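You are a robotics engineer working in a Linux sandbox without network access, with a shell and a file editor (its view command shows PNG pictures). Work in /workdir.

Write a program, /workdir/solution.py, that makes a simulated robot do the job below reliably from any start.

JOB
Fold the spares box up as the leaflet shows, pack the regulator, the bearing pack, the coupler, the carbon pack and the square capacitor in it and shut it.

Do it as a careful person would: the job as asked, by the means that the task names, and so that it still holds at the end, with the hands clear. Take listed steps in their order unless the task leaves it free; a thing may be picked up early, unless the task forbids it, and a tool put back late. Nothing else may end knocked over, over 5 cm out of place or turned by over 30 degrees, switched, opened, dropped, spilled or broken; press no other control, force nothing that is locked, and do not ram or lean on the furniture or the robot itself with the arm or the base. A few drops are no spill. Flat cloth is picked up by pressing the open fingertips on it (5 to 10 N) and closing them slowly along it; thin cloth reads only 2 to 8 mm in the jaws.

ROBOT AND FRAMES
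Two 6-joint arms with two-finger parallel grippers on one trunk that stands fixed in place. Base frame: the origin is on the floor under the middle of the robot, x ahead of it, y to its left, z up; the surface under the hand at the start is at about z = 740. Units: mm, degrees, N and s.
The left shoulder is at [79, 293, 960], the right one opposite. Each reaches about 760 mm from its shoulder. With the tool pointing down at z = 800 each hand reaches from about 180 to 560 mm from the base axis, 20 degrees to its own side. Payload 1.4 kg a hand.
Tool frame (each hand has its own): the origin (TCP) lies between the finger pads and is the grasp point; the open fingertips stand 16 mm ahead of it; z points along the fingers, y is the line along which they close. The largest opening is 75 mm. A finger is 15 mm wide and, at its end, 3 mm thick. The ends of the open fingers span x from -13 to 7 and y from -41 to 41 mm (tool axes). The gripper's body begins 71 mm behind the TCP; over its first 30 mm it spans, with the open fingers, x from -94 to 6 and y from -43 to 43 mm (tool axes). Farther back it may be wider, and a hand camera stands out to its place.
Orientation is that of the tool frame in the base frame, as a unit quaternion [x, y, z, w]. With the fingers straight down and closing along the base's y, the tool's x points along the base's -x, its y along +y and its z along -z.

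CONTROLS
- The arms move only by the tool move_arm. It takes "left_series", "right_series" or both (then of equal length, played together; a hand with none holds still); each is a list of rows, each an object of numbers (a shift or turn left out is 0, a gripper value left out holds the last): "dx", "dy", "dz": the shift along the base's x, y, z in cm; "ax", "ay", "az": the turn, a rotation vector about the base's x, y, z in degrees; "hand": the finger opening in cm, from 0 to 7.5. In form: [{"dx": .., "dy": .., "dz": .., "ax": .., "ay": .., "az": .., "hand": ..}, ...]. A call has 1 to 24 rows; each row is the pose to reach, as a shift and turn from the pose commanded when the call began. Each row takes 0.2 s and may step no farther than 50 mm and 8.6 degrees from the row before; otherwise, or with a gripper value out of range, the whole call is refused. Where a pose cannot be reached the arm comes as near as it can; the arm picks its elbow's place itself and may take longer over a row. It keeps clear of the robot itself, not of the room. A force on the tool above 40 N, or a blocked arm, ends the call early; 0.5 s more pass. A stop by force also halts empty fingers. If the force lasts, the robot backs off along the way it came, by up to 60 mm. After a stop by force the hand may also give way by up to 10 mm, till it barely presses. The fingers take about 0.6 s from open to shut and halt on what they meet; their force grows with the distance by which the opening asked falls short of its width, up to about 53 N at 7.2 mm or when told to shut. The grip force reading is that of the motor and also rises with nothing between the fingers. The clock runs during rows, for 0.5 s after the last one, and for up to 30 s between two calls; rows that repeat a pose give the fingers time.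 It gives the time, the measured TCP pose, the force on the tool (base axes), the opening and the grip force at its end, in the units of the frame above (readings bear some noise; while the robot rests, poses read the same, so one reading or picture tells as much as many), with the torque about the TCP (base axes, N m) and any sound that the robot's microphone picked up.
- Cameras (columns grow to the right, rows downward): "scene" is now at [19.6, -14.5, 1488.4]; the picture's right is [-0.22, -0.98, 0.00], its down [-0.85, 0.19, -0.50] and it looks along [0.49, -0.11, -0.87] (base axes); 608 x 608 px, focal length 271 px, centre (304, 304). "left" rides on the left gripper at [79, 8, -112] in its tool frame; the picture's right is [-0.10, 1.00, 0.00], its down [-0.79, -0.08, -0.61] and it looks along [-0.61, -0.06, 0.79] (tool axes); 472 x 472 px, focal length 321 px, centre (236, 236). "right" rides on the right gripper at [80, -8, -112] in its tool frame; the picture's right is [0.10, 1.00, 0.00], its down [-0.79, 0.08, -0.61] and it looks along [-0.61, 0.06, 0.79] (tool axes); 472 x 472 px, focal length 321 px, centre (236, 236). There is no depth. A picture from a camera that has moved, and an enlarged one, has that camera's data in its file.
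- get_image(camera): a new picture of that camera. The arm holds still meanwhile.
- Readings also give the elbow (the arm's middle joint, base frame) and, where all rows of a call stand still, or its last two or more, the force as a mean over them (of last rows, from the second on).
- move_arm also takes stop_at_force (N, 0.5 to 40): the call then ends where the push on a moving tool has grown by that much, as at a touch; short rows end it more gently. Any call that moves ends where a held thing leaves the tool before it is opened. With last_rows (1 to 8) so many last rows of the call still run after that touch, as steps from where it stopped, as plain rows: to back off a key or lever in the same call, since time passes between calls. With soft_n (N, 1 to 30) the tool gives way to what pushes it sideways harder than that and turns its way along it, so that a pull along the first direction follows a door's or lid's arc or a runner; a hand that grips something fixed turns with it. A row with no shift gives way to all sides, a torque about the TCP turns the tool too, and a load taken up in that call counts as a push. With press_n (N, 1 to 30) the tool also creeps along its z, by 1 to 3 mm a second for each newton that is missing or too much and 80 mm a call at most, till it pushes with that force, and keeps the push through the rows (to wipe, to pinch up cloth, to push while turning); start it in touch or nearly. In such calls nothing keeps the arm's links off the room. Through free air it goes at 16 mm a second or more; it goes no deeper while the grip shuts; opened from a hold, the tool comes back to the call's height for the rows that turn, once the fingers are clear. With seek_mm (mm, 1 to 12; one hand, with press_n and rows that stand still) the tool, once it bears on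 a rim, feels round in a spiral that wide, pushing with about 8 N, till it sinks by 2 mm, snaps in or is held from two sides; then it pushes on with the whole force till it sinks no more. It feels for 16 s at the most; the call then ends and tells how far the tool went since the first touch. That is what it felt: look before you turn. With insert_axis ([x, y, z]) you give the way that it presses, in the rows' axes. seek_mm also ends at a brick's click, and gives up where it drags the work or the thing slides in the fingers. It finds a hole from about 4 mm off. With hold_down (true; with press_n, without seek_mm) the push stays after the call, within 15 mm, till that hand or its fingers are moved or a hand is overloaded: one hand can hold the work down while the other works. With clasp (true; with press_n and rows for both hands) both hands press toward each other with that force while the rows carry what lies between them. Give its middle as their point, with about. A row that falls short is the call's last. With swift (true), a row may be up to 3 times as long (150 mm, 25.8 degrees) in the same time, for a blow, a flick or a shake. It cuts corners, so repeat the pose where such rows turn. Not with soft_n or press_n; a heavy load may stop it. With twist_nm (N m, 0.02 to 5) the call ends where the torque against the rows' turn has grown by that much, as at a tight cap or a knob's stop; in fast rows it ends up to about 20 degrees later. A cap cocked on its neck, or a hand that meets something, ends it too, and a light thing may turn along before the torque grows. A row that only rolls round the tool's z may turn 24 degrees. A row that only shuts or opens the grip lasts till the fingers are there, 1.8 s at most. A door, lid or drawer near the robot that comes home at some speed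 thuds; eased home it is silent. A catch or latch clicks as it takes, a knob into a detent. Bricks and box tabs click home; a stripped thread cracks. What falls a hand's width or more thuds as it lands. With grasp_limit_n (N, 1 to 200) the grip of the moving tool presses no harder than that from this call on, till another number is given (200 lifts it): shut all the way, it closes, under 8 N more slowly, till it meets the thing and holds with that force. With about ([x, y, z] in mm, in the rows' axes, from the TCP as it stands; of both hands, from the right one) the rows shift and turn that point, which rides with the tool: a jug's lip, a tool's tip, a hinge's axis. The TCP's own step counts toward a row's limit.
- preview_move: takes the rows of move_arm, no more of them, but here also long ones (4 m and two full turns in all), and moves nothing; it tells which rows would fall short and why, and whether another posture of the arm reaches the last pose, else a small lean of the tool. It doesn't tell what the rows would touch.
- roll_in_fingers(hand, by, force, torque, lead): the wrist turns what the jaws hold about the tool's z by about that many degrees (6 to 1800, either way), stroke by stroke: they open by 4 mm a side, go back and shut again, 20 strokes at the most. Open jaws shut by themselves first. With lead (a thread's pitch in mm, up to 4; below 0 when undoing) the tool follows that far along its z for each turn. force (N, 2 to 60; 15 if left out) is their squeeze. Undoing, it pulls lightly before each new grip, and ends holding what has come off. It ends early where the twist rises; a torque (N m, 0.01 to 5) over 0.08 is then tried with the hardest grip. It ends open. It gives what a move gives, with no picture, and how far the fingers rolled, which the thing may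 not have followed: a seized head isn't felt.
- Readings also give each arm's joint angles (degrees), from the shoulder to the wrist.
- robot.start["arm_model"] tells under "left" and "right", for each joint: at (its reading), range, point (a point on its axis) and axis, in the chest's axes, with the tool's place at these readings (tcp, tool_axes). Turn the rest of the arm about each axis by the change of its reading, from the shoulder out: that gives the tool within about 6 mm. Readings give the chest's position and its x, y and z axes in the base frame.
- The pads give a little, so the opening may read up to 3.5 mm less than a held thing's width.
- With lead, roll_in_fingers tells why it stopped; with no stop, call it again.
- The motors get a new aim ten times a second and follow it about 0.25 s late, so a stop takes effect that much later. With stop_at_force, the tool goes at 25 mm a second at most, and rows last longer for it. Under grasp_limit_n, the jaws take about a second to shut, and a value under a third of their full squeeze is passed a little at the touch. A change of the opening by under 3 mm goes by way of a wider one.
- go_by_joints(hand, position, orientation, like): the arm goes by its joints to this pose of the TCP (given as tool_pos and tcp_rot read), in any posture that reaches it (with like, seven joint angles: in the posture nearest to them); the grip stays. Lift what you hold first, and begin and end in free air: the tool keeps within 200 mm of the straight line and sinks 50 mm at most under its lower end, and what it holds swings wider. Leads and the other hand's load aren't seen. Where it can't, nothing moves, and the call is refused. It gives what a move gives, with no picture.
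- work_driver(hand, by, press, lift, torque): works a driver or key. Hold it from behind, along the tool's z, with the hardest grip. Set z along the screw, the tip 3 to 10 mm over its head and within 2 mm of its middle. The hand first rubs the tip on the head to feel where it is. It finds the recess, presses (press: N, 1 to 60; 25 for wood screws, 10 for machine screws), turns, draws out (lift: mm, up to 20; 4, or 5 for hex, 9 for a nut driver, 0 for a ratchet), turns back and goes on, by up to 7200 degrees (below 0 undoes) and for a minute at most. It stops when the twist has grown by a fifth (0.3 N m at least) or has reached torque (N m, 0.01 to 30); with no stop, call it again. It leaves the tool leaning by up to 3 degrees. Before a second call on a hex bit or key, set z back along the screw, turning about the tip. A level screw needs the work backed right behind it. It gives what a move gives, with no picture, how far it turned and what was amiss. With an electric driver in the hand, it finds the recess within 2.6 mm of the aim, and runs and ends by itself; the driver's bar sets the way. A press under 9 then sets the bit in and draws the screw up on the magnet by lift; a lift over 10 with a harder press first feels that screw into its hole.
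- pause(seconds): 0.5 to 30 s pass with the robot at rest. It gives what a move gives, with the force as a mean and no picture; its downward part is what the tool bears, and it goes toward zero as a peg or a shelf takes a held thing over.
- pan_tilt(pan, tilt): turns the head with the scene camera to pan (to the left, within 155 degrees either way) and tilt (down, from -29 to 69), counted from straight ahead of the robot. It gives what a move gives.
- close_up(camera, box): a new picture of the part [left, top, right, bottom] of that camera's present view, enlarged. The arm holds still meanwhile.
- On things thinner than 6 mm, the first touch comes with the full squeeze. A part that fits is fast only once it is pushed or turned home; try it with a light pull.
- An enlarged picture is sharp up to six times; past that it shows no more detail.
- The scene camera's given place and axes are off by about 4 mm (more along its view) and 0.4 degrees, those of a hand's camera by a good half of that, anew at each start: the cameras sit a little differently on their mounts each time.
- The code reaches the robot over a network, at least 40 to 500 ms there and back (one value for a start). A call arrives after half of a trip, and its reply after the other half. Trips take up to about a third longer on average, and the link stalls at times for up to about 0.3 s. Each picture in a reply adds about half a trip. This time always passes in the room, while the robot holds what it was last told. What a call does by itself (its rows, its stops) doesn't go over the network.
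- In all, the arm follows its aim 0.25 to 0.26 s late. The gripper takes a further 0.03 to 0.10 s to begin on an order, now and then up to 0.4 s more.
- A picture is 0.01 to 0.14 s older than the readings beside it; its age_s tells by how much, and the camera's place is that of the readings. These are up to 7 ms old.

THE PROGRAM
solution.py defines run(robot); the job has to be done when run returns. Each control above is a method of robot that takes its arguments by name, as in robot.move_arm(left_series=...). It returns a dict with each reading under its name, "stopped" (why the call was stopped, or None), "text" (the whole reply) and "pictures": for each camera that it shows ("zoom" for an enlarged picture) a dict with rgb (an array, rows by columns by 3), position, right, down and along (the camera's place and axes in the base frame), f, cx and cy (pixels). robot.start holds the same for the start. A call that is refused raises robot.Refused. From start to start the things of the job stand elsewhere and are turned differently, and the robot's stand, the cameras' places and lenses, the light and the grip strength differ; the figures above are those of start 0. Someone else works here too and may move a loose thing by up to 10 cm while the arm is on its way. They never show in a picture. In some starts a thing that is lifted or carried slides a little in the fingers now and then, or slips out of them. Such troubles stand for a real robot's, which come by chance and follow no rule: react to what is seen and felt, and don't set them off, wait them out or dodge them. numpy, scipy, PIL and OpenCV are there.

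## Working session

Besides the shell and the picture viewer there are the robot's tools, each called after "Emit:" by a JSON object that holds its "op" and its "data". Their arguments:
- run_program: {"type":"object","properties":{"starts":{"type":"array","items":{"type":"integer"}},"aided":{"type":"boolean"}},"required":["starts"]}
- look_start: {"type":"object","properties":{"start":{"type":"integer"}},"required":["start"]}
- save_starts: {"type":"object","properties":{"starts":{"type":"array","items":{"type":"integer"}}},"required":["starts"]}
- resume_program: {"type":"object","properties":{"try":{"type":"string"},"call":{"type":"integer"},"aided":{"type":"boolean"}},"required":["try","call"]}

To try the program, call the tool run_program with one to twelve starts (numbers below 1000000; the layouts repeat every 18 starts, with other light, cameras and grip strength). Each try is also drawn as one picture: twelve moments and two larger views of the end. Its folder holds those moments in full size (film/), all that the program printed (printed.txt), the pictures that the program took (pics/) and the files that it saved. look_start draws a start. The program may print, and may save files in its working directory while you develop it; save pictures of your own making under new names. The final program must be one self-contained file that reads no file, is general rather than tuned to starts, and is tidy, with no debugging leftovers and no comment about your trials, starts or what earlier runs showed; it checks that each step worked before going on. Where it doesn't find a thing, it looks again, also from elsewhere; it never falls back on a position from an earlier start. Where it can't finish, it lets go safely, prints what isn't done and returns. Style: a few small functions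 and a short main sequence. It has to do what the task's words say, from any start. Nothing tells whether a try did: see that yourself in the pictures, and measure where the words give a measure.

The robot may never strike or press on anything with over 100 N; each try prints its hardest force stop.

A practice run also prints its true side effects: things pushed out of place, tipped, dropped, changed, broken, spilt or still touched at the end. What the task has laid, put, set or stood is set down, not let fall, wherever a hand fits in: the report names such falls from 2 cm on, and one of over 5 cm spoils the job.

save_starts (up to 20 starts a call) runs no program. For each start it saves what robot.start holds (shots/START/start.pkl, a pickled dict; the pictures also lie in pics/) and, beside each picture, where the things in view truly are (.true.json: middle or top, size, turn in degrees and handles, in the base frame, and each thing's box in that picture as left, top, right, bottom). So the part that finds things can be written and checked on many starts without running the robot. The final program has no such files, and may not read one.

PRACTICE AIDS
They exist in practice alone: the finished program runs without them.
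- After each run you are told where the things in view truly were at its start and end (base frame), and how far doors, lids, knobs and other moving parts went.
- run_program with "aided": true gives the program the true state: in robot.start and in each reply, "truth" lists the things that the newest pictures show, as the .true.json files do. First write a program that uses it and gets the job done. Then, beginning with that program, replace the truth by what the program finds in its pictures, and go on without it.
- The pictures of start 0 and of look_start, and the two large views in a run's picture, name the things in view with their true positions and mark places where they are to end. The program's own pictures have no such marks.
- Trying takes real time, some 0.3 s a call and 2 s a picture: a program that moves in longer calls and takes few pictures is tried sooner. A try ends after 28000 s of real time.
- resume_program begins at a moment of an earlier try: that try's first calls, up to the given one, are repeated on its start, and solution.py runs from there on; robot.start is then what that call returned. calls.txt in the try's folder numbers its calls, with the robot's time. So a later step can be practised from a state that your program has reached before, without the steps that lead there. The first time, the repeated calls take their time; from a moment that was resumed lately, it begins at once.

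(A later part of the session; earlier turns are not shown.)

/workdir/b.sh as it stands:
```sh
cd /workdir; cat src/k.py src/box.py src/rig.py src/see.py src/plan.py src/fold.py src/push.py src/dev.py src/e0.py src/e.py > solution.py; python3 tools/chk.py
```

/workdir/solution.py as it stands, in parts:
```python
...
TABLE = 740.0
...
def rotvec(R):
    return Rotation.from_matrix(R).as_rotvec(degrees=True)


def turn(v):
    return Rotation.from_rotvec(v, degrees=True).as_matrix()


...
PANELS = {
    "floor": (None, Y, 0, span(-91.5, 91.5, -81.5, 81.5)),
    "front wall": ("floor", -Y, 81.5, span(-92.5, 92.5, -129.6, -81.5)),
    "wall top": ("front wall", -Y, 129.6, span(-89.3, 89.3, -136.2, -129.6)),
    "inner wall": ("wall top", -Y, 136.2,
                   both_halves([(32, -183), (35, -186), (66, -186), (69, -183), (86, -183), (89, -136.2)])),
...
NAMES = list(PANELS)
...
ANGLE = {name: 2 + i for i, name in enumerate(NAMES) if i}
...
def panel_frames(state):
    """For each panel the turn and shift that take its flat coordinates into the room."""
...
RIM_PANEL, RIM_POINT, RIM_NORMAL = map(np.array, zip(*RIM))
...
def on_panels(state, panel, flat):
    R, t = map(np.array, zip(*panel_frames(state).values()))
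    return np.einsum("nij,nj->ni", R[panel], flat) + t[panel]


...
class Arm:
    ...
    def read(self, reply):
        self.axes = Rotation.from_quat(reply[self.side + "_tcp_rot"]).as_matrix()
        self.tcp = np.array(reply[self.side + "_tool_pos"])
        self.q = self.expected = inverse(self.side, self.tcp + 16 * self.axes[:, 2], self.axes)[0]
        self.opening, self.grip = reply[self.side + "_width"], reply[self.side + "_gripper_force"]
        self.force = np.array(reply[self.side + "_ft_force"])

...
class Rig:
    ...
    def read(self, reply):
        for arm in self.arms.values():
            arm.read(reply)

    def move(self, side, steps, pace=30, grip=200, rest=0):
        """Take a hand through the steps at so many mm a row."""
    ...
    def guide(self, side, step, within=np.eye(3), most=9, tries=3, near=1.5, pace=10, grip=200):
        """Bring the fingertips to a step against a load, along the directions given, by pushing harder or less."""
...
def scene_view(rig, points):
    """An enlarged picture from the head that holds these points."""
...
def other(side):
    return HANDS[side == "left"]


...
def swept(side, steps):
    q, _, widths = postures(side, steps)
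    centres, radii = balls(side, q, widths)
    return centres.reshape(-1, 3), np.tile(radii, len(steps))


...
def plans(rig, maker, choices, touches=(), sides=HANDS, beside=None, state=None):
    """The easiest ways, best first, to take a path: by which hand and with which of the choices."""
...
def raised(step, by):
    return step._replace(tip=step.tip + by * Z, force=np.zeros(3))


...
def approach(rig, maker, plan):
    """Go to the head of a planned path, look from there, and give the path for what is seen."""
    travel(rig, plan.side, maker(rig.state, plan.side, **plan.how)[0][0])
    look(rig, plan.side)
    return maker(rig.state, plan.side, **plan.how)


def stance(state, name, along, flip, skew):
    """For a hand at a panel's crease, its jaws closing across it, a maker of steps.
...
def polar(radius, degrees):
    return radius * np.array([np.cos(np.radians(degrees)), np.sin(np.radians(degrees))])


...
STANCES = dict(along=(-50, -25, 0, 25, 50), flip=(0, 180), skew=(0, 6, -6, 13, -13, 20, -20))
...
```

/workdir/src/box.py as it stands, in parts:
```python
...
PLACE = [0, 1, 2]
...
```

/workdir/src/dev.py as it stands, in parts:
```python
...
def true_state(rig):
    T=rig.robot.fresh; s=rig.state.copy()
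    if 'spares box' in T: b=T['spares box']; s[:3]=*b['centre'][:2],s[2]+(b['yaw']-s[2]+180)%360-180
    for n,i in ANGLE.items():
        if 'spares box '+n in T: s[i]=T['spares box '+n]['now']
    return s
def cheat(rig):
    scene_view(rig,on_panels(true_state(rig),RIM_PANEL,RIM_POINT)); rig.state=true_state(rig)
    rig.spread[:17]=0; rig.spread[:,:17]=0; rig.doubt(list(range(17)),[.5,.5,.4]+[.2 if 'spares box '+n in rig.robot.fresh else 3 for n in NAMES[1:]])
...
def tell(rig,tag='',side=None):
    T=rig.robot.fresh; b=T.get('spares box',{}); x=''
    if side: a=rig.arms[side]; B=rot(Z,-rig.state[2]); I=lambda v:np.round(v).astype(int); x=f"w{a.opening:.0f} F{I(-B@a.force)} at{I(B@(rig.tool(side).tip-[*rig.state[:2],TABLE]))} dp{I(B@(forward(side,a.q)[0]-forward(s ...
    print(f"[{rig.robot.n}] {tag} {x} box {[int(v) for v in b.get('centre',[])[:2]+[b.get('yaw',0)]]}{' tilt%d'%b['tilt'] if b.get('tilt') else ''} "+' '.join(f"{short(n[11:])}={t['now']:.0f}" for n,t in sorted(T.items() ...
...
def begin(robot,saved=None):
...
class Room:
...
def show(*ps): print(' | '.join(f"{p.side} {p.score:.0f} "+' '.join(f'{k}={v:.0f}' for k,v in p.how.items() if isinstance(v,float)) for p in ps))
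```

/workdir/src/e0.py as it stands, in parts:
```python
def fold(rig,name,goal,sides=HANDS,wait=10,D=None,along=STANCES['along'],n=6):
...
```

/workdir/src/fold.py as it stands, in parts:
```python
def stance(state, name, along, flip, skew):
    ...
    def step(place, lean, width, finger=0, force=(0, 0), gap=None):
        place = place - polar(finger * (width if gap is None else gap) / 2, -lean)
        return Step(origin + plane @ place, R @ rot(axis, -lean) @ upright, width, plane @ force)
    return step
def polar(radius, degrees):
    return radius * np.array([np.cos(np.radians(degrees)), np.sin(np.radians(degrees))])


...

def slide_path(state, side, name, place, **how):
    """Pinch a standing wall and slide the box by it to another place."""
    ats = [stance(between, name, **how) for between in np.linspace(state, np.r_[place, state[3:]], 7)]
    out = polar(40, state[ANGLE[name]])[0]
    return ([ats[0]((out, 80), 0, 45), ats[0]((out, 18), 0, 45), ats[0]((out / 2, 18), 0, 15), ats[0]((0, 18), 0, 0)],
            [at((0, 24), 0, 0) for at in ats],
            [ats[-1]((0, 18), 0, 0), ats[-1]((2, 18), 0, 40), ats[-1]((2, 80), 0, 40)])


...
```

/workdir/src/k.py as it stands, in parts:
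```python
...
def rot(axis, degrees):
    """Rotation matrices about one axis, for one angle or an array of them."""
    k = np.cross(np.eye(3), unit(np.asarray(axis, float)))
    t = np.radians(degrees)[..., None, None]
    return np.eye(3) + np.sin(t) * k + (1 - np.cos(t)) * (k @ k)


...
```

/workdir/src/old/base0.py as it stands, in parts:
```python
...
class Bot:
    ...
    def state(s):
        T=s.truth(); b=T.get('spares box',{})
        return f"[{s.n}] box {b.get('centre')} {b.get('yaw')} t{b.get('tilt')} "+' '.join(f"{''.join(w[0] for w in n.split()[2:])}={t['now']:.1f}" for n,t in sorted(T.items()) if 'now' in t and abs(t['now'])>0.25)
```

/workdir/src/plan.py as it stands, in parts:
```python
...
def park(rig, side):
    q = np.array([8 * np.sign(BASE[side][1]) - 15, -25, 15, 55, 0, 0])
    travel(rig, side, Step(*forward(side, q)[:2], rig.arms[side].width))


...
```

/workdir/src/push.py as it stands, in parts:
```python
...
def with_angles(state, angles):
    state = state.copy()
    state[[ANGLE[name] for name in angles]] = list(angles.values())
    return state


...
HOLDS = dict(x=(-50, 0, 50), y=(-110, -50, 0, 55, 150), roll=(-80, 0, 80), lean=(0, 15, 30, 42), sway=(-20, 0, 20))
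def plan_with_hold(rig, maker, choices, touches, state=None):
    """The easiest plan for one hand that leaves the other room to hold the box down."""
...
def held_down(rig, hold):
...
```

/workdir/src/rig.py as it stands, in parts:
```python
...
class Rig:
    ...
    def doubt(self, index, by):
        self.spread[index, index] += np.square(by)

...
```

```bash
cd /workdir
cat > src/swing.py <<'EOF'


def pinch_path(state, side, name, moves, follow, **how):
    """Pinch a standing wall, carry it through some moves (each a turn and a shift), and let go at the last."""
    at, out = stance(state, name, **how), polar(40, state[ANGLE[name]])[0]
    down = [at((out, 80), 0, 45), at((out, 18), 0, 45), at((out / 2, 18), 0, 22), at((0, 18), 0, 0)]

    def carried(step, R, t):
        axes = turn(np.multiply.outer(follow, rotvec(R))) @ step.axes
        return step._replace(tip=(step.tip - 14 * step.axes[..., 2]) @ R.T + t + 14 * axes[..., 2], axes=axes)
    up = [at((0, 18), 0, 0), at((2, 18), 0, 40), at((2, 80), 0, 40)]
    return down, [carried(down[-1], *move) for move in moves], [carried(step, *moves[-1]) for step in up]


def tipping(state, name, angle):
    """The move of the tray that folds a crease to this angle while its flap stays on the table."""
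    (R, t), (S, s) = (panel_frames(with_angles(state, {name: a}))[name] for a in (0, angle))
    return R @ S.T, t - R @ S.T @ s


PINCHES = dict(along=(-55, -25, 0, 25, 55), flip=(0, 180), skew=(0, 15, -15, 30, -30), follow=(0, 0.5, 1))


def plan_tipping(rig, name, peak, state):
    """The easiest way for one hand to pin a flap while the other tips the tray up by a wall."""
    _, out, crease, outline = PANELS[name]
    moves = [tipping(state, name, peak * share) for share in np.sin(np.linspace(0, np.pi, 9))]
    axis = np.cross(out, Z)
    spots = [out * (crease + 20) + axis * (np.mean(outline, 0) @ axis[:2] + by) for by in (-35, 0, 35)]
    holds = dict(HOLDS, x=np.unique(np.array(spots)[:, 0]), y=np.unique(np.array(spots)[:, 1]))
    card = on_panels(state, RIM_PANEL[::3], RIM_POINT[::3])[RIM_PANEL[::3] != NAMES.index(name)]
    card = np.vstack([card @ R.T + t for R, t in moves[1:5]])
    card = card[card[:, 2] > TABLE + 15]
    found = []
    for wall in ["front wall"] if out[0] else ["left side", "right side"]:
        path = partial(pinch_path, name=wall, moves=moves)
        for work in plans(rig, path, PINCHES, NAMES, state=state)[:6]:
            down, lift, _ = path(state, work.side, **work.how)
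            if lift[4].tip[2] > TABLE + 70:
                centres, radii = swept(work.side, down[::3] + lift[1:5])
                beside = np.r_[centres, card], np.r_[radii, np.full(len(card), -6)]
                hold = plans(rig, hold_path, holds, (), [other(work.side)], beside, state)[0]
                found.append((min(work.score, hold.score), path, work, hold))
    return max(found, key=lambda way: way[0])


def tip_up(rig, name, peak):
    _, path, work, hold = plan_tipping(rig, name, peak, rig.state)
    show(work, hold)
    with held_down(rig, hold):
        down, lift, up = approach(rig, path, work)
        rig.move(work.side, down, 12, grip=12, rest=5)
        rig.move(work.side, lift[:5], 14, grip=12, rest=15)
        tell(rig, 'tipped', work.side); cheat_tell(rig)
    rig.move(work.side, lift[5:], 20, grip=12)
    rig.move(work.side, up, 15)


def roll_path(state, side, lean, **how):
    """The back of one finger raises the front wall and rolls the inner wall over; then the jaws press the two home."""
    at, rest = stance(state, "front wall", **how), state[ANGLE["front wall"]]
    behind = lambda angle: polar(102, angle) + polar(20, -75 - lean)
    rise = [at(behind(angle), lean, 55, -1) for angle in np.linspace(rest, 91, 5)]
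    start = at(behind(rest) + (15, 0), lean, 55, -1)
    over = [at((-2, 50) + polar(32, 84 + angle), lean, 55 - angle / 8, -1) for angle in (15, 30, 50, 70, 90)]
    home = [at((2, up), lean * share, width, 1) for up, share, width in ((30, 0.8, 35), (22, 0.4, 28), (18, 0, 18), (18, 0, 0))]
    return [raised(start, 50)], [start] + rise + over, home, [at((-3, 18), 0, 35), at((-3, 90), 0, 35)]


ROLLS = dict(along=(-10, 10), flip=(0, 180), skew=(0, 12, -12, 24, -24), lean=(20,))


def roll_front(rig):
    work, hold = plan_with_hold(rig, roll_path, ROLLS, NAMES)
    show(work, hold)
    with held_down(rig, hold):
        _, over, home, leave = approach(rig, roll_path, work)
        force = np.zeros(3)
        for step in over:
            force = rig.guide(work.side, step._replace(force=force), near=4)
            tell(rig, f'{np.linalg.norm(force):.0f}N', work.side)
        for step in home:
            force = force * (0, 0, 0.6)
            rig.move(work.side, [step._replace(force=force)], 5, rest=2)
            tell(rig, 'home', work.side)
        cheat_tell(rig)
        rig.move(work.side, leave, 15)
EOF
cat >> src/dev.py <<'EOF'
def cheat_tell(rig): scene_view(rig,on_panels(true_state(rig),RIM_PANEL,RIM_POINT)); tell(rig,'   ')
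EOF
sed -i 's#src/push.py#src/push.py src/swing.py#' b.sh; sh b.sh
cat > tools/off.py <<'EOF'
# offline rig from a mark:  from off import *; rig=load('027',141)
import runpy,glob,pickle,time
exec(open('/workdir/solution.py').read())
def load(run,n):
    class R: start={'truth':[]}; Refused=Exception
    import os; os.chdir('/tmp'); rig=begin(R,(run,n)); rig.room=Room(625,(615,-35),(690,380)); return rig
EOF
cat > /tmp/a.py <<'EOF'
exec(open('/workdir/tools/off.py').read())
rig=load('027',141); print(rig.state[:17])
for pose in ((400,-60,155),(420,-80,150),(400,-100,150),(380,-80,165),(420,-60,170),(400,-100,180)):
    s=rig.state.copy(); s[:3]=pose; t=time.time(); out=[]
    out.append(plan_tipping(rig,'front wall',60,s)[0])
    out.append(min(p.score for p in plan_with_hold(rig,roll_path,ROLLS,NAMES,with_angles(s,{'front wall':28}))))
    s=with_angles(s,{'front wall':90,'wall top':90,'inner wall':90,'left front ear':90,'right front ear':90,'left side':90,'right side':90})
    for n in('left lid wing','right lid wing','tuck flap','back wall'):
        try: out.append(plan_tipping(rig,n,55,s)[0])
        except ValueError: out.append(-999)
        if n!='back wall': out.append(plans(rig,partial(squeeze_path,name=n,depth=41,angle=25,peak=160),STANCES,[n],state=s)[0].score)
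    print(pose,np.round(out),'%.1fs'%(time.time()-t))
EOF
python3 /tmp/a.py; cat tools/top2.py | head -40
```

```text
[ 339.  -162.   125.1   -0.     0.8   -0.3    0.     1.3    0.1   83.3   73.4   69.7    0.1   84.5   73.3   69.1    0.1]
import sys; sys.path.insert(0,'tools')
from u import *
H=[(0,-182),(87,-182),(89,-130),(93,-130),(94,-138),(128,-138),(138,-118),(140,-78),(140,78),(138,114),(128,134),(88,134),(110,150),(128,180),(128,261),(87,276),(83,283),(72,323),(0,323)]
OUT=np.array(H+[(-x,y) for x,y in H[::-1]],float)
ims=[]; r=2**-.5; U=np.array([r,r,0]); V=np.array([r,-r,0])
for s in range(18):
    p=load(f'shots/{s}/pics/000_scene')
    sc=0.36
    im=rect(p,[0,0,740],-U,V,(-700,550),(100,750),sc)
    P=lambda x,y:(int((700-(x+y)*r)*sc),int((750-(x-y)*r)*sc))
    T={}
    for c in ('scene','left','right'):
        for t in json.load(open(f'shots/{s}/pics/000_{c}.true.json'))['things']: T[t['name']]=t
    b=T['spares box']; a=np.radians(b['yaw']); R=np.array([[np.cos(a),-np.sin(a)],[np.sin(a),np.cos(a)]])
    cv2.polylines(im,[np.array([P(*q) for q in OUT@R.T+b['centre'][:2]])],True,(255,255,0))
    for y in (300,-300): cv2.circle(im,P(60,y),4,(255,0,0),-1)
    for n,t in T.items():
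        if 'spares' not in n: cv2.circle(im,P(*t['centre'][:2]),9,(0,255,255),1)
    for u in range(-400,700,200): cv2.putText(im,str(u),(int((700-u)*sc)-10,230),0,.35,(255,255,255))
    ims.append(im)
mont(ims,3,labels=list(range(18)))Traceback (most recent call last):
  File "/tmp/a.py", line 6, in <module>
    out.append(min(p.score for p in plan_with_hold(rig,roll_path,ROLLS,NAMES,with_angles(s,{'front wall':28}))))
                                    ~~~~~~~~~~~~~~^^^^^^^^^^^^^^^^^^^^^^^^^^^^^^^^^^^^^^^^^^^^^^^^^^^^^^^^^^^^
  File "<string>", line 705, in plan_with_hold
  File "<string>", line 504, in plans
  File "<string>", line 816, in roll_path
  File "<string>", line 815, in <lambda>
ValueError: operands could not be broadcast together with shapes (2,) (2,20) 
```

```bash
cd /workdir && python3 - <<'EOF'
s=open('src/fold.py').read()
s=s.replace("origin + plane @ place,","origin + place @ plane.T,")
s=s.replace("return radius * np.array([np.cos(np.radians(degrees)), np.sin(np.radians(degrees))])","return radius * rot(Z, degrees)[..., :2, 0]")
open('src/fold.py','w').write(s)
EOF
sh b.sh; python3 /tmp/a.py; python3 tools/top2.py
```

```text
[ 339.  -162.   125.1   -0.     0.8   -0.3    0.     1.3    0.1   83.3   73.4   69.7    0.1   84.5   73.3   69.1    0.1]
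(400, -60, 155) [   8.   12.    8.   20. -999.    6.    1.   19.   -3.] 3.2s
(420, -80, 150) [   8.    7.    8.   20. -999.    9.   -5.   19.   -2.] 3.1s
(400, -100, 150) [ 12.  12.   8.  20. -25.  -5. -12.  18.  -3.] 3.1s
(380, -80, 165) [ 12.  16.  12.  20. -28.  11. -26.  20.  -9.] 3.2s
(420, -60, 170) [   8.   16.   12.   20. -999.   20.  -36.   20.   -4.] 3.0s
(400, -100, 180) [  9.  16.  12.  20. -30.  16. -74.  19.   8.] 2.9s
```

View /workdir/view/a.png

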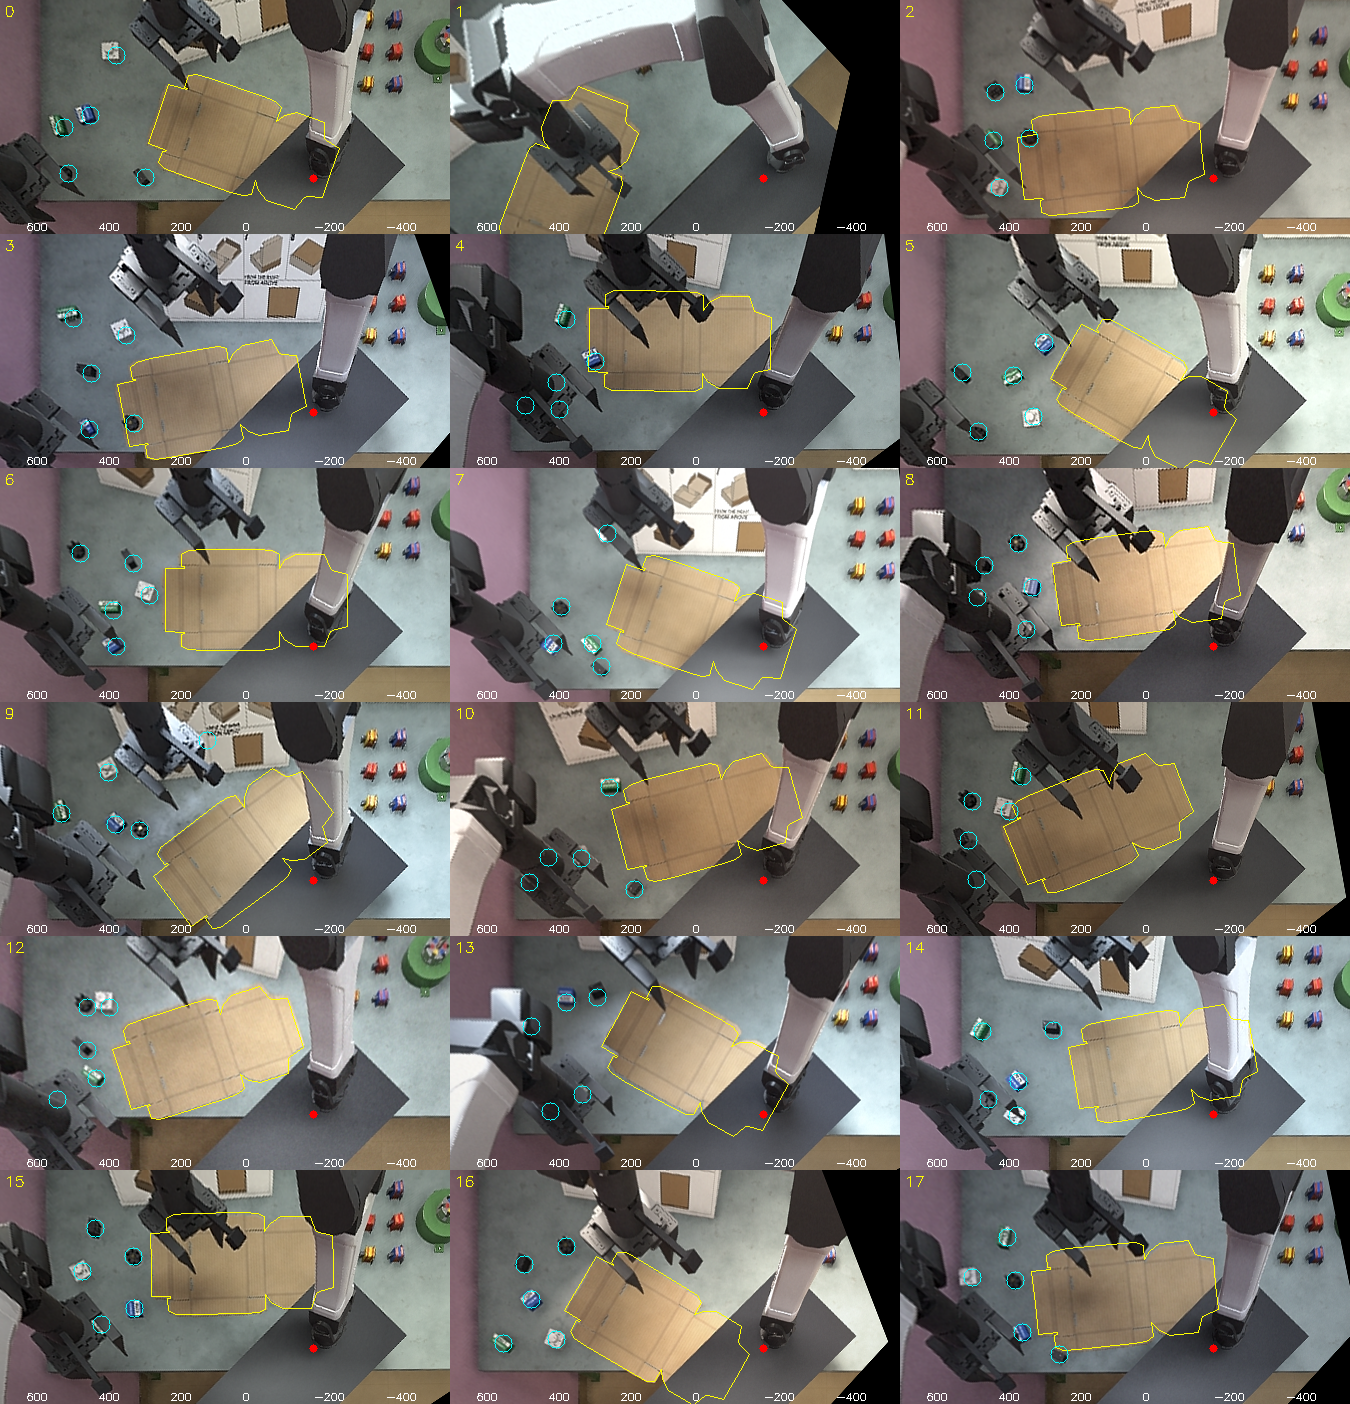

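```bash
cd /workdir && python3 - <<'EOF'
s=open('src/fold.py').read()
s=s[:s.index('\n\ndef slide_path')]
open('src/fold.py','w').write(s)
s=open('src/swing.py').read()
s=s.replace('''def plan_tipping''','''def sliding(state, place):
    """The moves that take the box step by step to another place."""
    R, t = panel_frames(state)["floor"]
    frames = [panel_frames(between)["floor"] for between in np.linspace(state, np.r_[place, state[3:]], 7)]
    return [(S @ R.T, s - S @ R.T @ t + up * Z) for (S, s), up in zip(frames + frames[-1:], [6] * 7 + [0])]


def slide(rig, name, place):
    path = partial(pinch_path, name=name, moves=sliding(rig.state, place))
    plan = plans(rig, path, dict(PINCHES, follow=(1,)), [name])[0]
    show(plan)
    park(rig, other(plan.side))
    for steps in approach(rig, path, plan):
        rig.move(plan.side, steps, 12, grip=30, rest=2)
    rig.state[PLACE] = place
    rig.doubt(PLACE, [6, 6, 3])


def plan_tipping''')
open('src/swing.py','w').write(s)
EOF
cat > src/e.py <<'EOF'
def run(robot):
    rig=begin(robot,('027',141)); rig.room=Room(625,(615,-35),(690,380))
    try:
        cheat(rig); tell(rig); slide(rig,'left side',(400,-100,150)); cheat(rig); tell(rig)
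        tip_up(rig,'front wall',60); cheat(rig); tell(rig)
        roll_front(rig); cheat(rig); tell(rig)
    except Trouble as e: print(e)
EOF
sh b.sh
```

```text
(no output)
```

Emit:
{"op": "resume_program", "data": {"try": "027_start12", "call": 141, "aided": true}}

```text
start 12: the program ran to its end; ended at 560 s after 62 calls; force stops 0; side effects: spares box inner is still touched; picture: runs/040_start12/film.png
truly, at the start (base frame, mm): spares box middle [421.0, -156.0, 741.0], turned 153.0 degrees; regulator middle [669.0, -109.0, 756.0], turned -48.0 degrees; spares box inside top [420.0, -157.0, 743.0], turned 153.0 degrees; bearing pack middle [592.0, 174.0, 749.0], turned 11.0 degrees; coupler middle [712.0, -67.0, 750.0], turned 134.0 degrees; carbon pack middle [556.0, 54.0, 750.0], turned 9.0 degrees; square capacitor middle [629.0, 18.0, 757.0], turned -178.0 degrees; spares box back wall middle [373.0, -250.0, 741.0], turned to -0.0 degrees (shut 90.0, open 0.0); spares box left back ear middle [476.0, -302.0, 741.0], turned to 0.0 degrees (shut 90.0, open 0.0); spares box lid middle [327.0, -339.0, 741.0], turned to 0.0 degrees (shut 90.0, open 0.0); spares box right back ear middle [270.0, -197.0, 741.0], turned to 0.0 degrees (shut 90.0, open 0.0); spares box left side middle [524.0, -209.0, 741.0], turned to 0.0 degrees (shut 90.0, open 0.0); spares box right side middle [318.0, -103.0, 741.0], turned to 0.0 degrees (shut 90.0, open 0.0); spares box left lid wing middle [419.0, -390.0, 741.0], turned to 0.0 degrees (shut 90.0, open 0.0); spares box right lid wing middle [232.0, -294.0, 741.0], turned to 0.0 degrees (shut 90.0, open 0.0); spares box front wall middle [469.0, -62.0, 741.0], turned to -0.0 degrees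 (shut 90.0, open 0.0)
truly, at the end (base frame, mm): spares box middle [393.0, -99.0, 741.0], turned 150.0 degrees; regulator middle [669.0, -109.0, 756.0], turned -48.0 degrees; spares box inside top [393.0, -100.0, 743.0], turned 150.0 degrees; bearing pack middle [592.0, 174.0, 749.0], turned 11.0 degrees; coupler middle [712.0, -67.0, 750.0], turned 134.0 degrees; carbon pack middle [575.0, 78.0, 750.0], turned -26.0 degrees; square capacitor middle [629.0, 18.0, 757.0], turned -178.0 degrees; spares box inner wall middle [431.0, -34.0, 815.0], turned to 1.8 degrees (shut 90.0, open 0.0); spares box wall top middle [438.0, -23.0, 792.0], turned to 37.9 degrees (shut 90.0, open 0.0); spares box front wall middle [437.0, -25.0, 765.0], turned to 80.1 degrees (shut 90.0, open 0.0); spares box right front ear middle [369.0, 6.0, 775.0], turned to 90.4 degrees (shut 90.0, open 0.0); spares box left front ear middle [496.0, -69.0, 775.0], turned to 90.5 degrees (shut 90.0, open 0.0); spares box right side middle [306.0, -48.0, 764.0], turned to 67.2 degrees (shut 90.0, open 0.0); spares box left side middle [480.0, -150.0, 764.0], turned to 68.1 degrees (shut 90.0, open 0.0); spares box right back ear middle [282.0, -135.0, 773.0], turned to 69.6 degrees (shut 90.0, open 0.0); spares box left back ear middle [415.0, -214.0, 773.0], turned to 69.0 degrees (shut 90.0, open 0.0)
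truly, parts that move: spares box back wall turns from 90 (shut) to 0 (open) degrees: -0 at the start, -2.1 to 0.1 on the way, 0.1 at the end; spares box left back ear turns from 90 (shut) to 0 (open) degrees: 0 at the start, 0 to 69.1 on the way, 69 at the end; spares box lid turns from 90 (shut) to 0 (open) degrees: 0 at the start, 0 to 0.1 on the way, 0.1 at the end; spares box right back ear turns from 90 (shut) to 0 (open) degrees: 0 at the start, 0 to 69.7 on the way, 69.6 at the end; spares box left side turns from 90 (shut) to 0 (open) degrees: 0 at the start, 0 to 90.6 on the way, 68.1 at the end; spares box right side turns from 90 (shut) to 0 (open) degrees: 0 at the start, 0 to 83.3 on the way, 67.2 at the end; spares box left lid wing turns from 90 (shut) to 0 (open) degrees: 0 at the start, 0 to 0.1 on the way, 0.1 at the end; spares box right lid wing turns from 90 (shut) to 0 (open) degrees: 0 at the start, 0 to 0.1 on the way, 0.1 at the end
[142]   box [333, -165, 125] lbe=69 lfe=73 ls=84 rbe=70 rfe=73 rs=83
right 2 along=25 flip=180 skew=0 follow=1
[149]   box [403, -99, 150] 
right 13 along=25 flip=180 skew=15 follow=0 | left 12 x=-0 y=-102 roll=80 lean=15 sway=-20
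[158] tipped w3 F[ -5 -14   4] at[-95 -37  89] dp[ -4  22 -11] box [419, -79, 152] tilt44 bw=-2 fw=43 lfe=86 ls=89 rfe=76 rs=79 wt=2
[159]      box [419, -79, 152] tilt44 
[163]   box [396, -93, 149] bw=0 fw=16 iw=1 lfe=72 ls=85 rfe=73
left 12 along=-10 flip=0 skew=-12 lean=20 | right 16 x=0 y=0 roll=-80 lean=30 sway=0
[172] 9N w55 F[ -6   0 -13] at[  10 -219   10] dp[0 0 8] box [397, -92, 149] 
[175] 9N w55 F[ -5   7 -17] at[  10 -216    9] dp[  0 -12   7] box [397, -92, 149] 
[178] 9N w54 F[ 6 11 -4] at[   9 -193   37] dp[-1 -3  6] box [397, -92, 149] fw=30 iw=4 ls=83 wt=5
[181] 2N w55 F[1 0 1] at[  12 -165   53] dp[ 2  2 -2] box [397, -92, 149] fw=54 ls=76 rfe=77 rs=75 wt=6
[184] 3N w55 F[10  4  3] at[  11 -137   66] dp[ 1 -1 -5] box [397, -92, 149] fw=69 iw=5 rfe=83 wt=7
[185] 3N w55 F[14  4  2] at[  10 -107   75] dp[ 0 -3  0] box [397, -92, 149] fw=91 lfe=93 rfe=92
[186] 3N w55 F[16  5  2] at[  10 -103   75] dp[ 0 -4  0] box [397, -92, 149] fw=93 lfe=102 rfe=101 wt=8
[187] 4N w51 F[13  6 -1] at[ 10 -94  74] dp[ 0 -4  1] box [397, -92, 149] fw=95 iw=9 lfe=112 rfe=110 wt=12
[189] 6N w51 F[ 2  6 -5] at[  9 -80  70] dp[-1  0  3] box [397, -92, 149] fw=102 iw=12 lfe=137 ls=70 rfe=143 rs=73 wt=16
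[192] 4N w47 F[ 3  1 -8] at[  7 -66  62] dp[-3  7  3] box [397, -93, 149] fw=105 lfe=142 ls=67 rfe=144 rs=68 wt=33
[195] 6N w44 F[ 0  0 -9] at[  7 -64  53] dp[-3  4  4] box [397, -93, 149] rfe=141 rs=66 wt=46
[196] home w35 F[ -2   3 -14] at[  8 -59  52] dp[-2  7 15] box [397, -93, 149] lfe=146 rfe=146 rs=68 wt=50
[197] home w29 F[-14   2 -10] at[  6 -59  52] dp[-4 10 25] box [397, -93, 149] lfe=151 rfe=151 wt=57
[198] home w19 F[-13   2 -10] at[  4 -63  50] dp[-6 12 29] box [397, -93, 149] fw=108 iw=8 lfe=157 ls=66 rfe=157 rs=66 wt=66
[199] home w0 F[  8  -5 -13] at[  2 -66  51] dp[-8 18 31] box [397, -93, 149] iw=3 lfe=153 ls=65 rfe=153 rs=64
[200]      box [397, -93, 149] 
[203]   box [394, -98, 150] fw=80 iw=2 lfe=90 ls=68 rfe=90 rs=67 wt=38
```

```bash
cd /workdir && cat tools/end.py tools/v.py | head -30; ls runs/040*/pics runs/040*/film | tr '\n' ' ' | sed 's/[^ ]*json//g' | cut -c1-900; python3 tools/end.py 040
```

```text
import sys; sys.path.insert(0,'/workdir/tools')
from u import *
rows=[]
for r in sys.argv[1:]:
    im=np.array(Image.open(glob.glob(f'/workdir/runs/{r}*/film.png')[0]).convert('RGB'))[600:]
    rows+=[im[:,120:520],im[:,760:1160]]
mont(rows,min(4,len(rows)))
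import sys; sys.path.insert(0,'/workdir/tools')
from u import *
import os
# usage: v.py run pattern cols size [first] [last]
a=sys.argv[1:]; run=sorted(glob.glob(f'/workdir/runs/{a[0]}*'))[-1] if a[0]!='-' else sorted(glob.glob('/workdir/runs/*'))[-1]
fs=[f for f in sorted(glob.glob(f'{run}/pics/*.png')) if any(k in os.path.basename(f) for k in a[1].split(',')) and '000_' not in f]
fs=fs[int(a[4]) if len(a)>4 else 0:int(a[5]) if len(a)>5 else None]
mont(fs,int(a[2]),int(a[3]),labels=[os.path.basename(f)[:-4] for f in fs])
runs/040_start12/film: 00_433s.png 01_433s.png 02_456s.png 03_456s.png 04_480s.png 05_480s.png 06_506s.png 07_506s.png 08_533s.png 09_533s.png 10_560s.png 11_560s.png  runs/040_start12/pics:  184_zoom.png  187_right.png  192_zoom.png  198_right.png  203_zoom.png  207_zoom.png  214_left.png  246_zoom.png  249_zoom.png 
```

View /workdir/view/a.png

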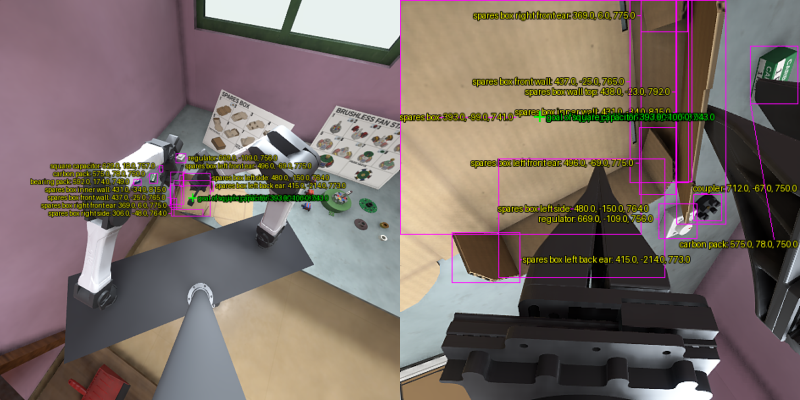

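```bash
cd /workdir && python3 tools/v.py 040 203_,207_,246_,249_ 4 380
```

```text
(no output)
```

View /workdir/view/a.png

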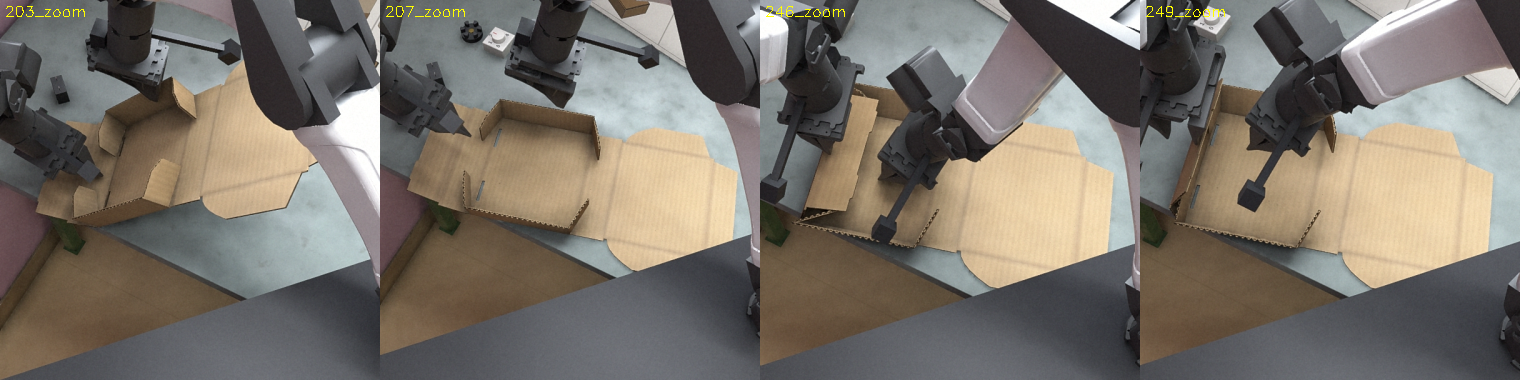

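```bash
cd /workdir
python3 - <<'EOF'
s=open('src/swing.py').read()
a=s.index('    at, rest = stance(state, "front wall"'); b=s.index('ROLLS =')
s=s[:a]+'''    at, wall, top = stance(state, "front wall", **how), state[ANGLE["front wall"]], state[ANGLE["wall top"]] + state[ANGLE["inner wall"]]
    spot = lambda wall, top: polar(51, wall) + polar(34, wall + top - 5)
    shapes = [(wall, top), (wall / 2 + 32, top + 8), (64, top + 17), (76, top / 2 + 48), (79, 80), (81, 95), (82, 108)]
    start = at(spot(wall, top) + (25, 0), lean, 55, -1)
    over = [at(spot(*shape), lean, width, -1) for shape, width in zip(shapes, (55, 55, 55, 55, 55, 50, 45))]
    home = [at((3, up), lean * share, width, 1) for up, share, width in ((22, 0.7, 35), (20, 0.4, 28), (18, 0, 18), (18, 0, 0))]
    return [raised(start, 50)], [start] + over, home, [at((-3, 18), 0, 35), at((-3, 90), 0, 35)]


'''+s[b:]
s=s.replace("""        rig.move(work.side, lift[:5], 14, grip=12, rest=15)
""","""        rig.move(work.side, lift[:5], 14, grip=12)
        rig.guide(work.side, lift[4], most=4, near=4, grip=12)
        rig.robot.pause(seconds=5)
""")
open('src/swing.py','w').write(s)
EOF
cat > src/e.py <<'EOF'
def run(robot):
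    rig=begin(robot,('040',149)); rig.room=Room(625,(615,-35),(690,380))
    try:
        cheat(rig); tell(rig)
        tip_up(rig,'inner wall',78); cheat(rig); tell(rig)
        tip_up(rig,'front wall',62); cheat(rig); tell(rig)
        roll_front(rig); cheat(rig); tell(rig)
    except Trouble as e: print(e)
EOF
sh b.sh
```

```text
(no output)
```

Emit:
{"op": "resume_program", "data": {"try": "040_start12", "call": 149, "aided": true}}

```text
start 12: the program ran to its end; ended at 604 s after 69 calls; force stops 0; side effects: none; picture: runs/041_start12/film.png
truly, at the start (base frame, mm): spares box middle [421.0, -156.0, 741.0], turned 153.0 degrees; regulator middle [669.0, -109.0, 756.0], turned -48.0 degrees; spares box inside top [420.0, -157.0, 743.0], turned 153.0 degrees; bearing pack middle [592.0, 174.0, 749.0], turned 11.0 degrees; coupler middle [712.0, -67.0, 750.0], turned 134.0 degrees; carbon pack middle [556.0, 54.0, 750.0], turned 9.0 degrees; square capacitor middle [629.0, 18.0, 757.0], turned -178.0 degrees; spares box back wall middle [373.0, -250.0, 741.0], turned to -0.0 degrees (shut 90.0, open 0.0); spares box left back ear middle [476.0, -302.0, 741.0], turned to 0.0 degrees (shut 90.0, open 0.0); spares box lid middle [327.0, -339.0, 741.0], turned to 0.0 degrees (shut 90.0, open 0.0); spares box right back ear middle [270.0, -197.0, 741.0], turned to 0.0 degrees (shut 90.0, open 0.0); spares box left side middle [524.0, -209.0, 741.0], turned to 0.0 degrees (shut 90.0, open 0.0); spares box right side middle [318.0, -103.0, 741.0], turned to 0.0 degrees (shut 90.0, open 0.0); spares box left lid wing middle [419.0, -390.0, 741.0], turned to 0.0 degrees (shut 90.0, open 0.0); spares box right lid wing middle [232.0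, -294.0, 741.0], turned to 0.0 degrees (shut 90.0, open 0.0); spares box front wall middle [469.0, -62.0, 741.0], turned to -0.0 degrees (shut 90.0, open 0.0)
truly, at the end (base frame, mm): spares box middle [393.0, -91.0, 742.0], turned 148.0 degrees; regulator middle [669.0, -109.0, 756.0], turned -48.0 degrees; spares box inside top [392.0, -92.0, 743.0], turned 148.0 degrees; bearing pack middle [592.0, 174.0, 749.0], turned 11.0 degrees; coupler middle [712.0, -67.0, 750.0], turned 134.0 degrees; carbon pack middle [599.0, 122.0, 750.0], turned -32.0 degrees; square capacitor middle [629.0, 18.0, 757.0], turned -178.0 degrees; spares box inner wall middle [444.0, -8.0, 802.0], turned to 68.3 degrees (shut 90.0, open 0.0); spares box wall top middle [452.0, 6.0, 782.0], turned to 15.5 degrees (shut 90.0, open 0.0); spares box front wall middle [444.0, -8.0, 760.0], turned to 51.4 degrees (shut 90.0, open 0.0); spares box right front ear middle [380.0, 14.0, 769.0], turned to 81.9 degrees (shut 90.0, open 0.0); spares box back wall middle [337.0, -180.0, 742.0], turned to -0.0 degrees (shut 90.0, open 0.0); spares box lid middle [284.0, -266.0, 741.0], turned to 0.0 degrees (shut 90.0, open 0.0); spares box left front ear middle [491.0, -55.0, 768.0], turned to 82.7 degrees (shut 90.0, open 0.0); spares box left back ear middle [405.0, -201.0, 768.0], turned to 69.2 degrees (shut 90.0, open 0.0); spares box right back ear middle [288.0, -129.0, 768.0], turned to 69.6 degrees (shut 90.0, open 0.0)
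truly, parts that move: spares box back wall turns from 90 (shut) to 0 (open) degrees: -0 at the start, -6.7 to 1.4 on the way, -0 at the end; spares box left back ear turns from 90 (shut) to 0 (open) degrees: 0 at the start, 0 to 69.8 on the way, 69.2 at the end; spares box lid turns from 90 (shut) to 0 (open) degrees: 0 at the start, 0 to 0.1 on the way, 0 at the end; spares box right back ear turns from 90 (shut) to 0 (open) degrees: 0 at the start, 0 to 69.7 on the way, 69.6 at the end; spares box left side turns from 90 (shut) to 0 (open) degrees: 0 at the start, 0 to 90.6 on the way, 80.7 at the end; spares box right side turns from 90 (shut) to 0 (open) degrees: 0 at the start, 0 to 83.3 on the way, 82.5 at the end; spares box left lid wing turns from 90 (shut) to 0 (open) degrees: 0 at the start, 0 to 0.1 on the way, 0.1 at the end; spares box right lid wing turns from 90 (shut) to 0 (open) degrees: 0 at the start, 0 to 1.2 on the way, 1.1 at the end
[150]   box [403, -99, 150] lbe=69 lfe=73 ls=85 rbe=70 rfe=73 rs=83
right -0 along=-55 flip=180 skew=30 follow=0 | left -0 x=-35 y=-156 roll=80 lean=30 sway=-20
[162] tipped w3 F[  0 -14  -5] at[ -93 -108   71] dp[ -2  49 -12] box [424, -68, 150] tilt45 bw=-7 fw=2 iw=27 ls=88 wt=16
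[163]      box [424, -68, 150] tilt45 
[167]   box [399, -95, 149] bw=0 iw=13 lfe=69 ls=85 wt=5
right 14 along=0 flip=180 skew=15 follow=0 | left 8 x=-0 y=-102 roll=80 lean=15 sway=-20
[179] tipped w3 F[ 7 -6  8] at[-99 -38  64] dp[ -8  36 -14] box [421, -81, 156] tilt33 bw=-2 fw=28 lfe=73 ls=84 wt=6
[180]      box [421, -81, 156] tilt33 
[184]   box [393, -89, 149] bw=0 fw=10 ls=81 rfe=72 wt=5
left 12 along=-10 flip=0 skew=-12 lean=20 | right 16 x=0 y=150 roll=-80 lean=0 sway=0
[192] 0N w55 F[ 1  1 -4] at[  12 -212   16] dp[2 1 0] box [393, -89, 149] rlw=1
[195] 8N w54 F[10 12 -1] at[   9 -200   20] dp[ -1 -11   4] box [393, -90, 148] fw=6 iw=21 wt=10
[198] 2N w54 F[-2  1  4] at[   7 -161   54] dp[-3  5  1] box [393, -91, 148] tilt1 fw=37 iw=29 rfe=74 wt=12
[199] 2N w54 F[14  5  1] at[   8 -127   73] dp[-2  0  0] box [393, -91, 148] tilt1 bw=1 fw=64 lfe=82 rfe=82
[202] 1N w55 F[-3  1  2] at[ 13 -97  70] dp[3 1 1] box [393, -91, 148] bw=-0 fw=90 iw=27 lfe=91 rfe=92 wt=11
[205] 8N w55 F[-3  5 -9] at[ 13 -86  61] dp[3 0 3] box [393, -91, 148] fw=92 iw=42 lfe=95 rfe=94 wt=16
[207] 9N w50 F[ -2   5 -12] at[ 12 -81  52] dp[ 2 -2  3] box [393, -91, 148] iw=65
[210] 8N w46 F[ -2   0 -10] at[  4 -73  44] dp[-6  3  1] box [393, -91, 148] iw=83 lfe=93 rfe=93
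LEFT TOOL
[211] home w35 F[-1  1 -1] at[  4 -69  43] dp[0 0 0] box [393, -91, 148] iw=95 lfe=92 rfe=92 wt=15
LEFT TOOL
[212] home w32 F[-1  1  0] at[  4 -70  41] dp[0 0 0] box [393, -91, 148] fw=89 iw=106 lfe=90 rfe=90 wt=14
[213] home w22 F[-10   4  -6] at[  4 -74  38] dp[-6  1 17] box [393, -91, 148] iw=116 wt=22
[214] home w16 F[11 -3 -8] at[  3 -81  38] dp[-7  4 17] box [393, -91, 148] iw=120 wt=32
[215]      box [393, -91, 148] iw=122 wt=33
[218]   box [393, -91, 148] fw=51 iw=68 lfe=83 rfe=82 wt=16
```

```bash
cd /workdir
python3 - <<'EOF'
import json,glob
for run,ns in(('040',(157,158)),('041',(156,157,158,159,160,161,173,174,175,176,177,178))):
  for l in open(glob.glob(f'/workdir/runs/{run}*/log.jsonl')[0]):
    d=json.loads(l)
    if d['n'] in ns and 'right_width' in d: print(run,d['n'],d['right_width'],d['right_gripper_force'],d['right_ft_force'],d['right_moment'],'L',d['left_tool_pos'],d['left_ft_force'],[t.get('tilt') for t in d['truth'] if t['name']=='spares box'])
EOF
ls runs/041*/pics | grep png | tr '\n' ' '; python3 tools/v.py 041 zoom 4 380 1 5
```

```text
040 157 3.1 9.0 [-11.3, -8.8, -4.0] [-0.1, 0.18, 0.25] L [451.0, -0.9, 758.6] [3.3, -2.4, 14.7] [44]
040 158 3.1 9.4 [-10.9, -9.3, -3.5] [-0.12, 0.21, 0.26] L [451.0, -0.9, 758.5] [3.4, -2.2, 14.3] [44]
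041 157 18.2 0.1 [5.3, 0.9, -3.0] [-0.03, 0.03, 0.11] L [502.9, 27.3, 755.1] [6.4, -1.2, 11.3] [0]
041 158 2.9 8.2 [-19.5, -15.2, 2.0] [0.02, 0.06, 0.28] L [503.1, 28.0, 754.8] [-0.1, 0.3, 11.6] [45]
041 159 2.9 8.5 [15.3, 0.4, 3.3] [-0.26, 0.39, 0.22] L [503.1, 28.0, 754.8] [0.7, 1.1, 11.7] [45]
041 160 3.1 9.5 [-5.3, -11.3, 3.3] [-0.46, 0.42, 0.25] L [503.2, 28.1, 754.8] [0.2, 1.1, 12.4] [45]
041 161 2.9 8.5 [-6.8, -12.0, 5.4] [-0.43, 0.57, 0.31] L [503.2, 28.2, 754.8] [0.3, 1.6, 11.1] [45]
041 174 17.7 0.0 [7.5, 1.1, -1.2] [-0.05, 0.08, 0.08] L [447.7, 0.8, 758.7] [4.8, -3.5, 13.3] [0]
041 175 3.1 22.8 [-15.8, -13.8, -4.4] [0.03, 0.34, 0.43] L [450.2, 3.0, 761.5] [4.5, -0.3, 16.0] [22]
041 176 3.1 23.9 [-6.5, -9.9, -8.7] [-0.27, 0.36, 0.43] L [450.5, 3.4, 761.7] [4.2, 0.3, 16.6] [23]
041 177 3.4 25.3 [2.9, -8.9, -7.1] [-0.28, 0.66, 0.47] L [451.2, 4.5, 761.8] [4.9, 0.2, 15.9] [24]
041 178 3.4 25.2 [2.8, -8.7, -8.1] [-0.3, 0.63, 0.44] L [451.4, 4.7, 761.9] [4.1, -0.3, 15.9] [24]
193_zoom.png 194_zoom.png 200_right.png 208_zoom.png 212_zoom.png 219_right.png 227_zoom.png 231_zoom.png 239_left.png 264_zoom.png 267_zoom.png 
```

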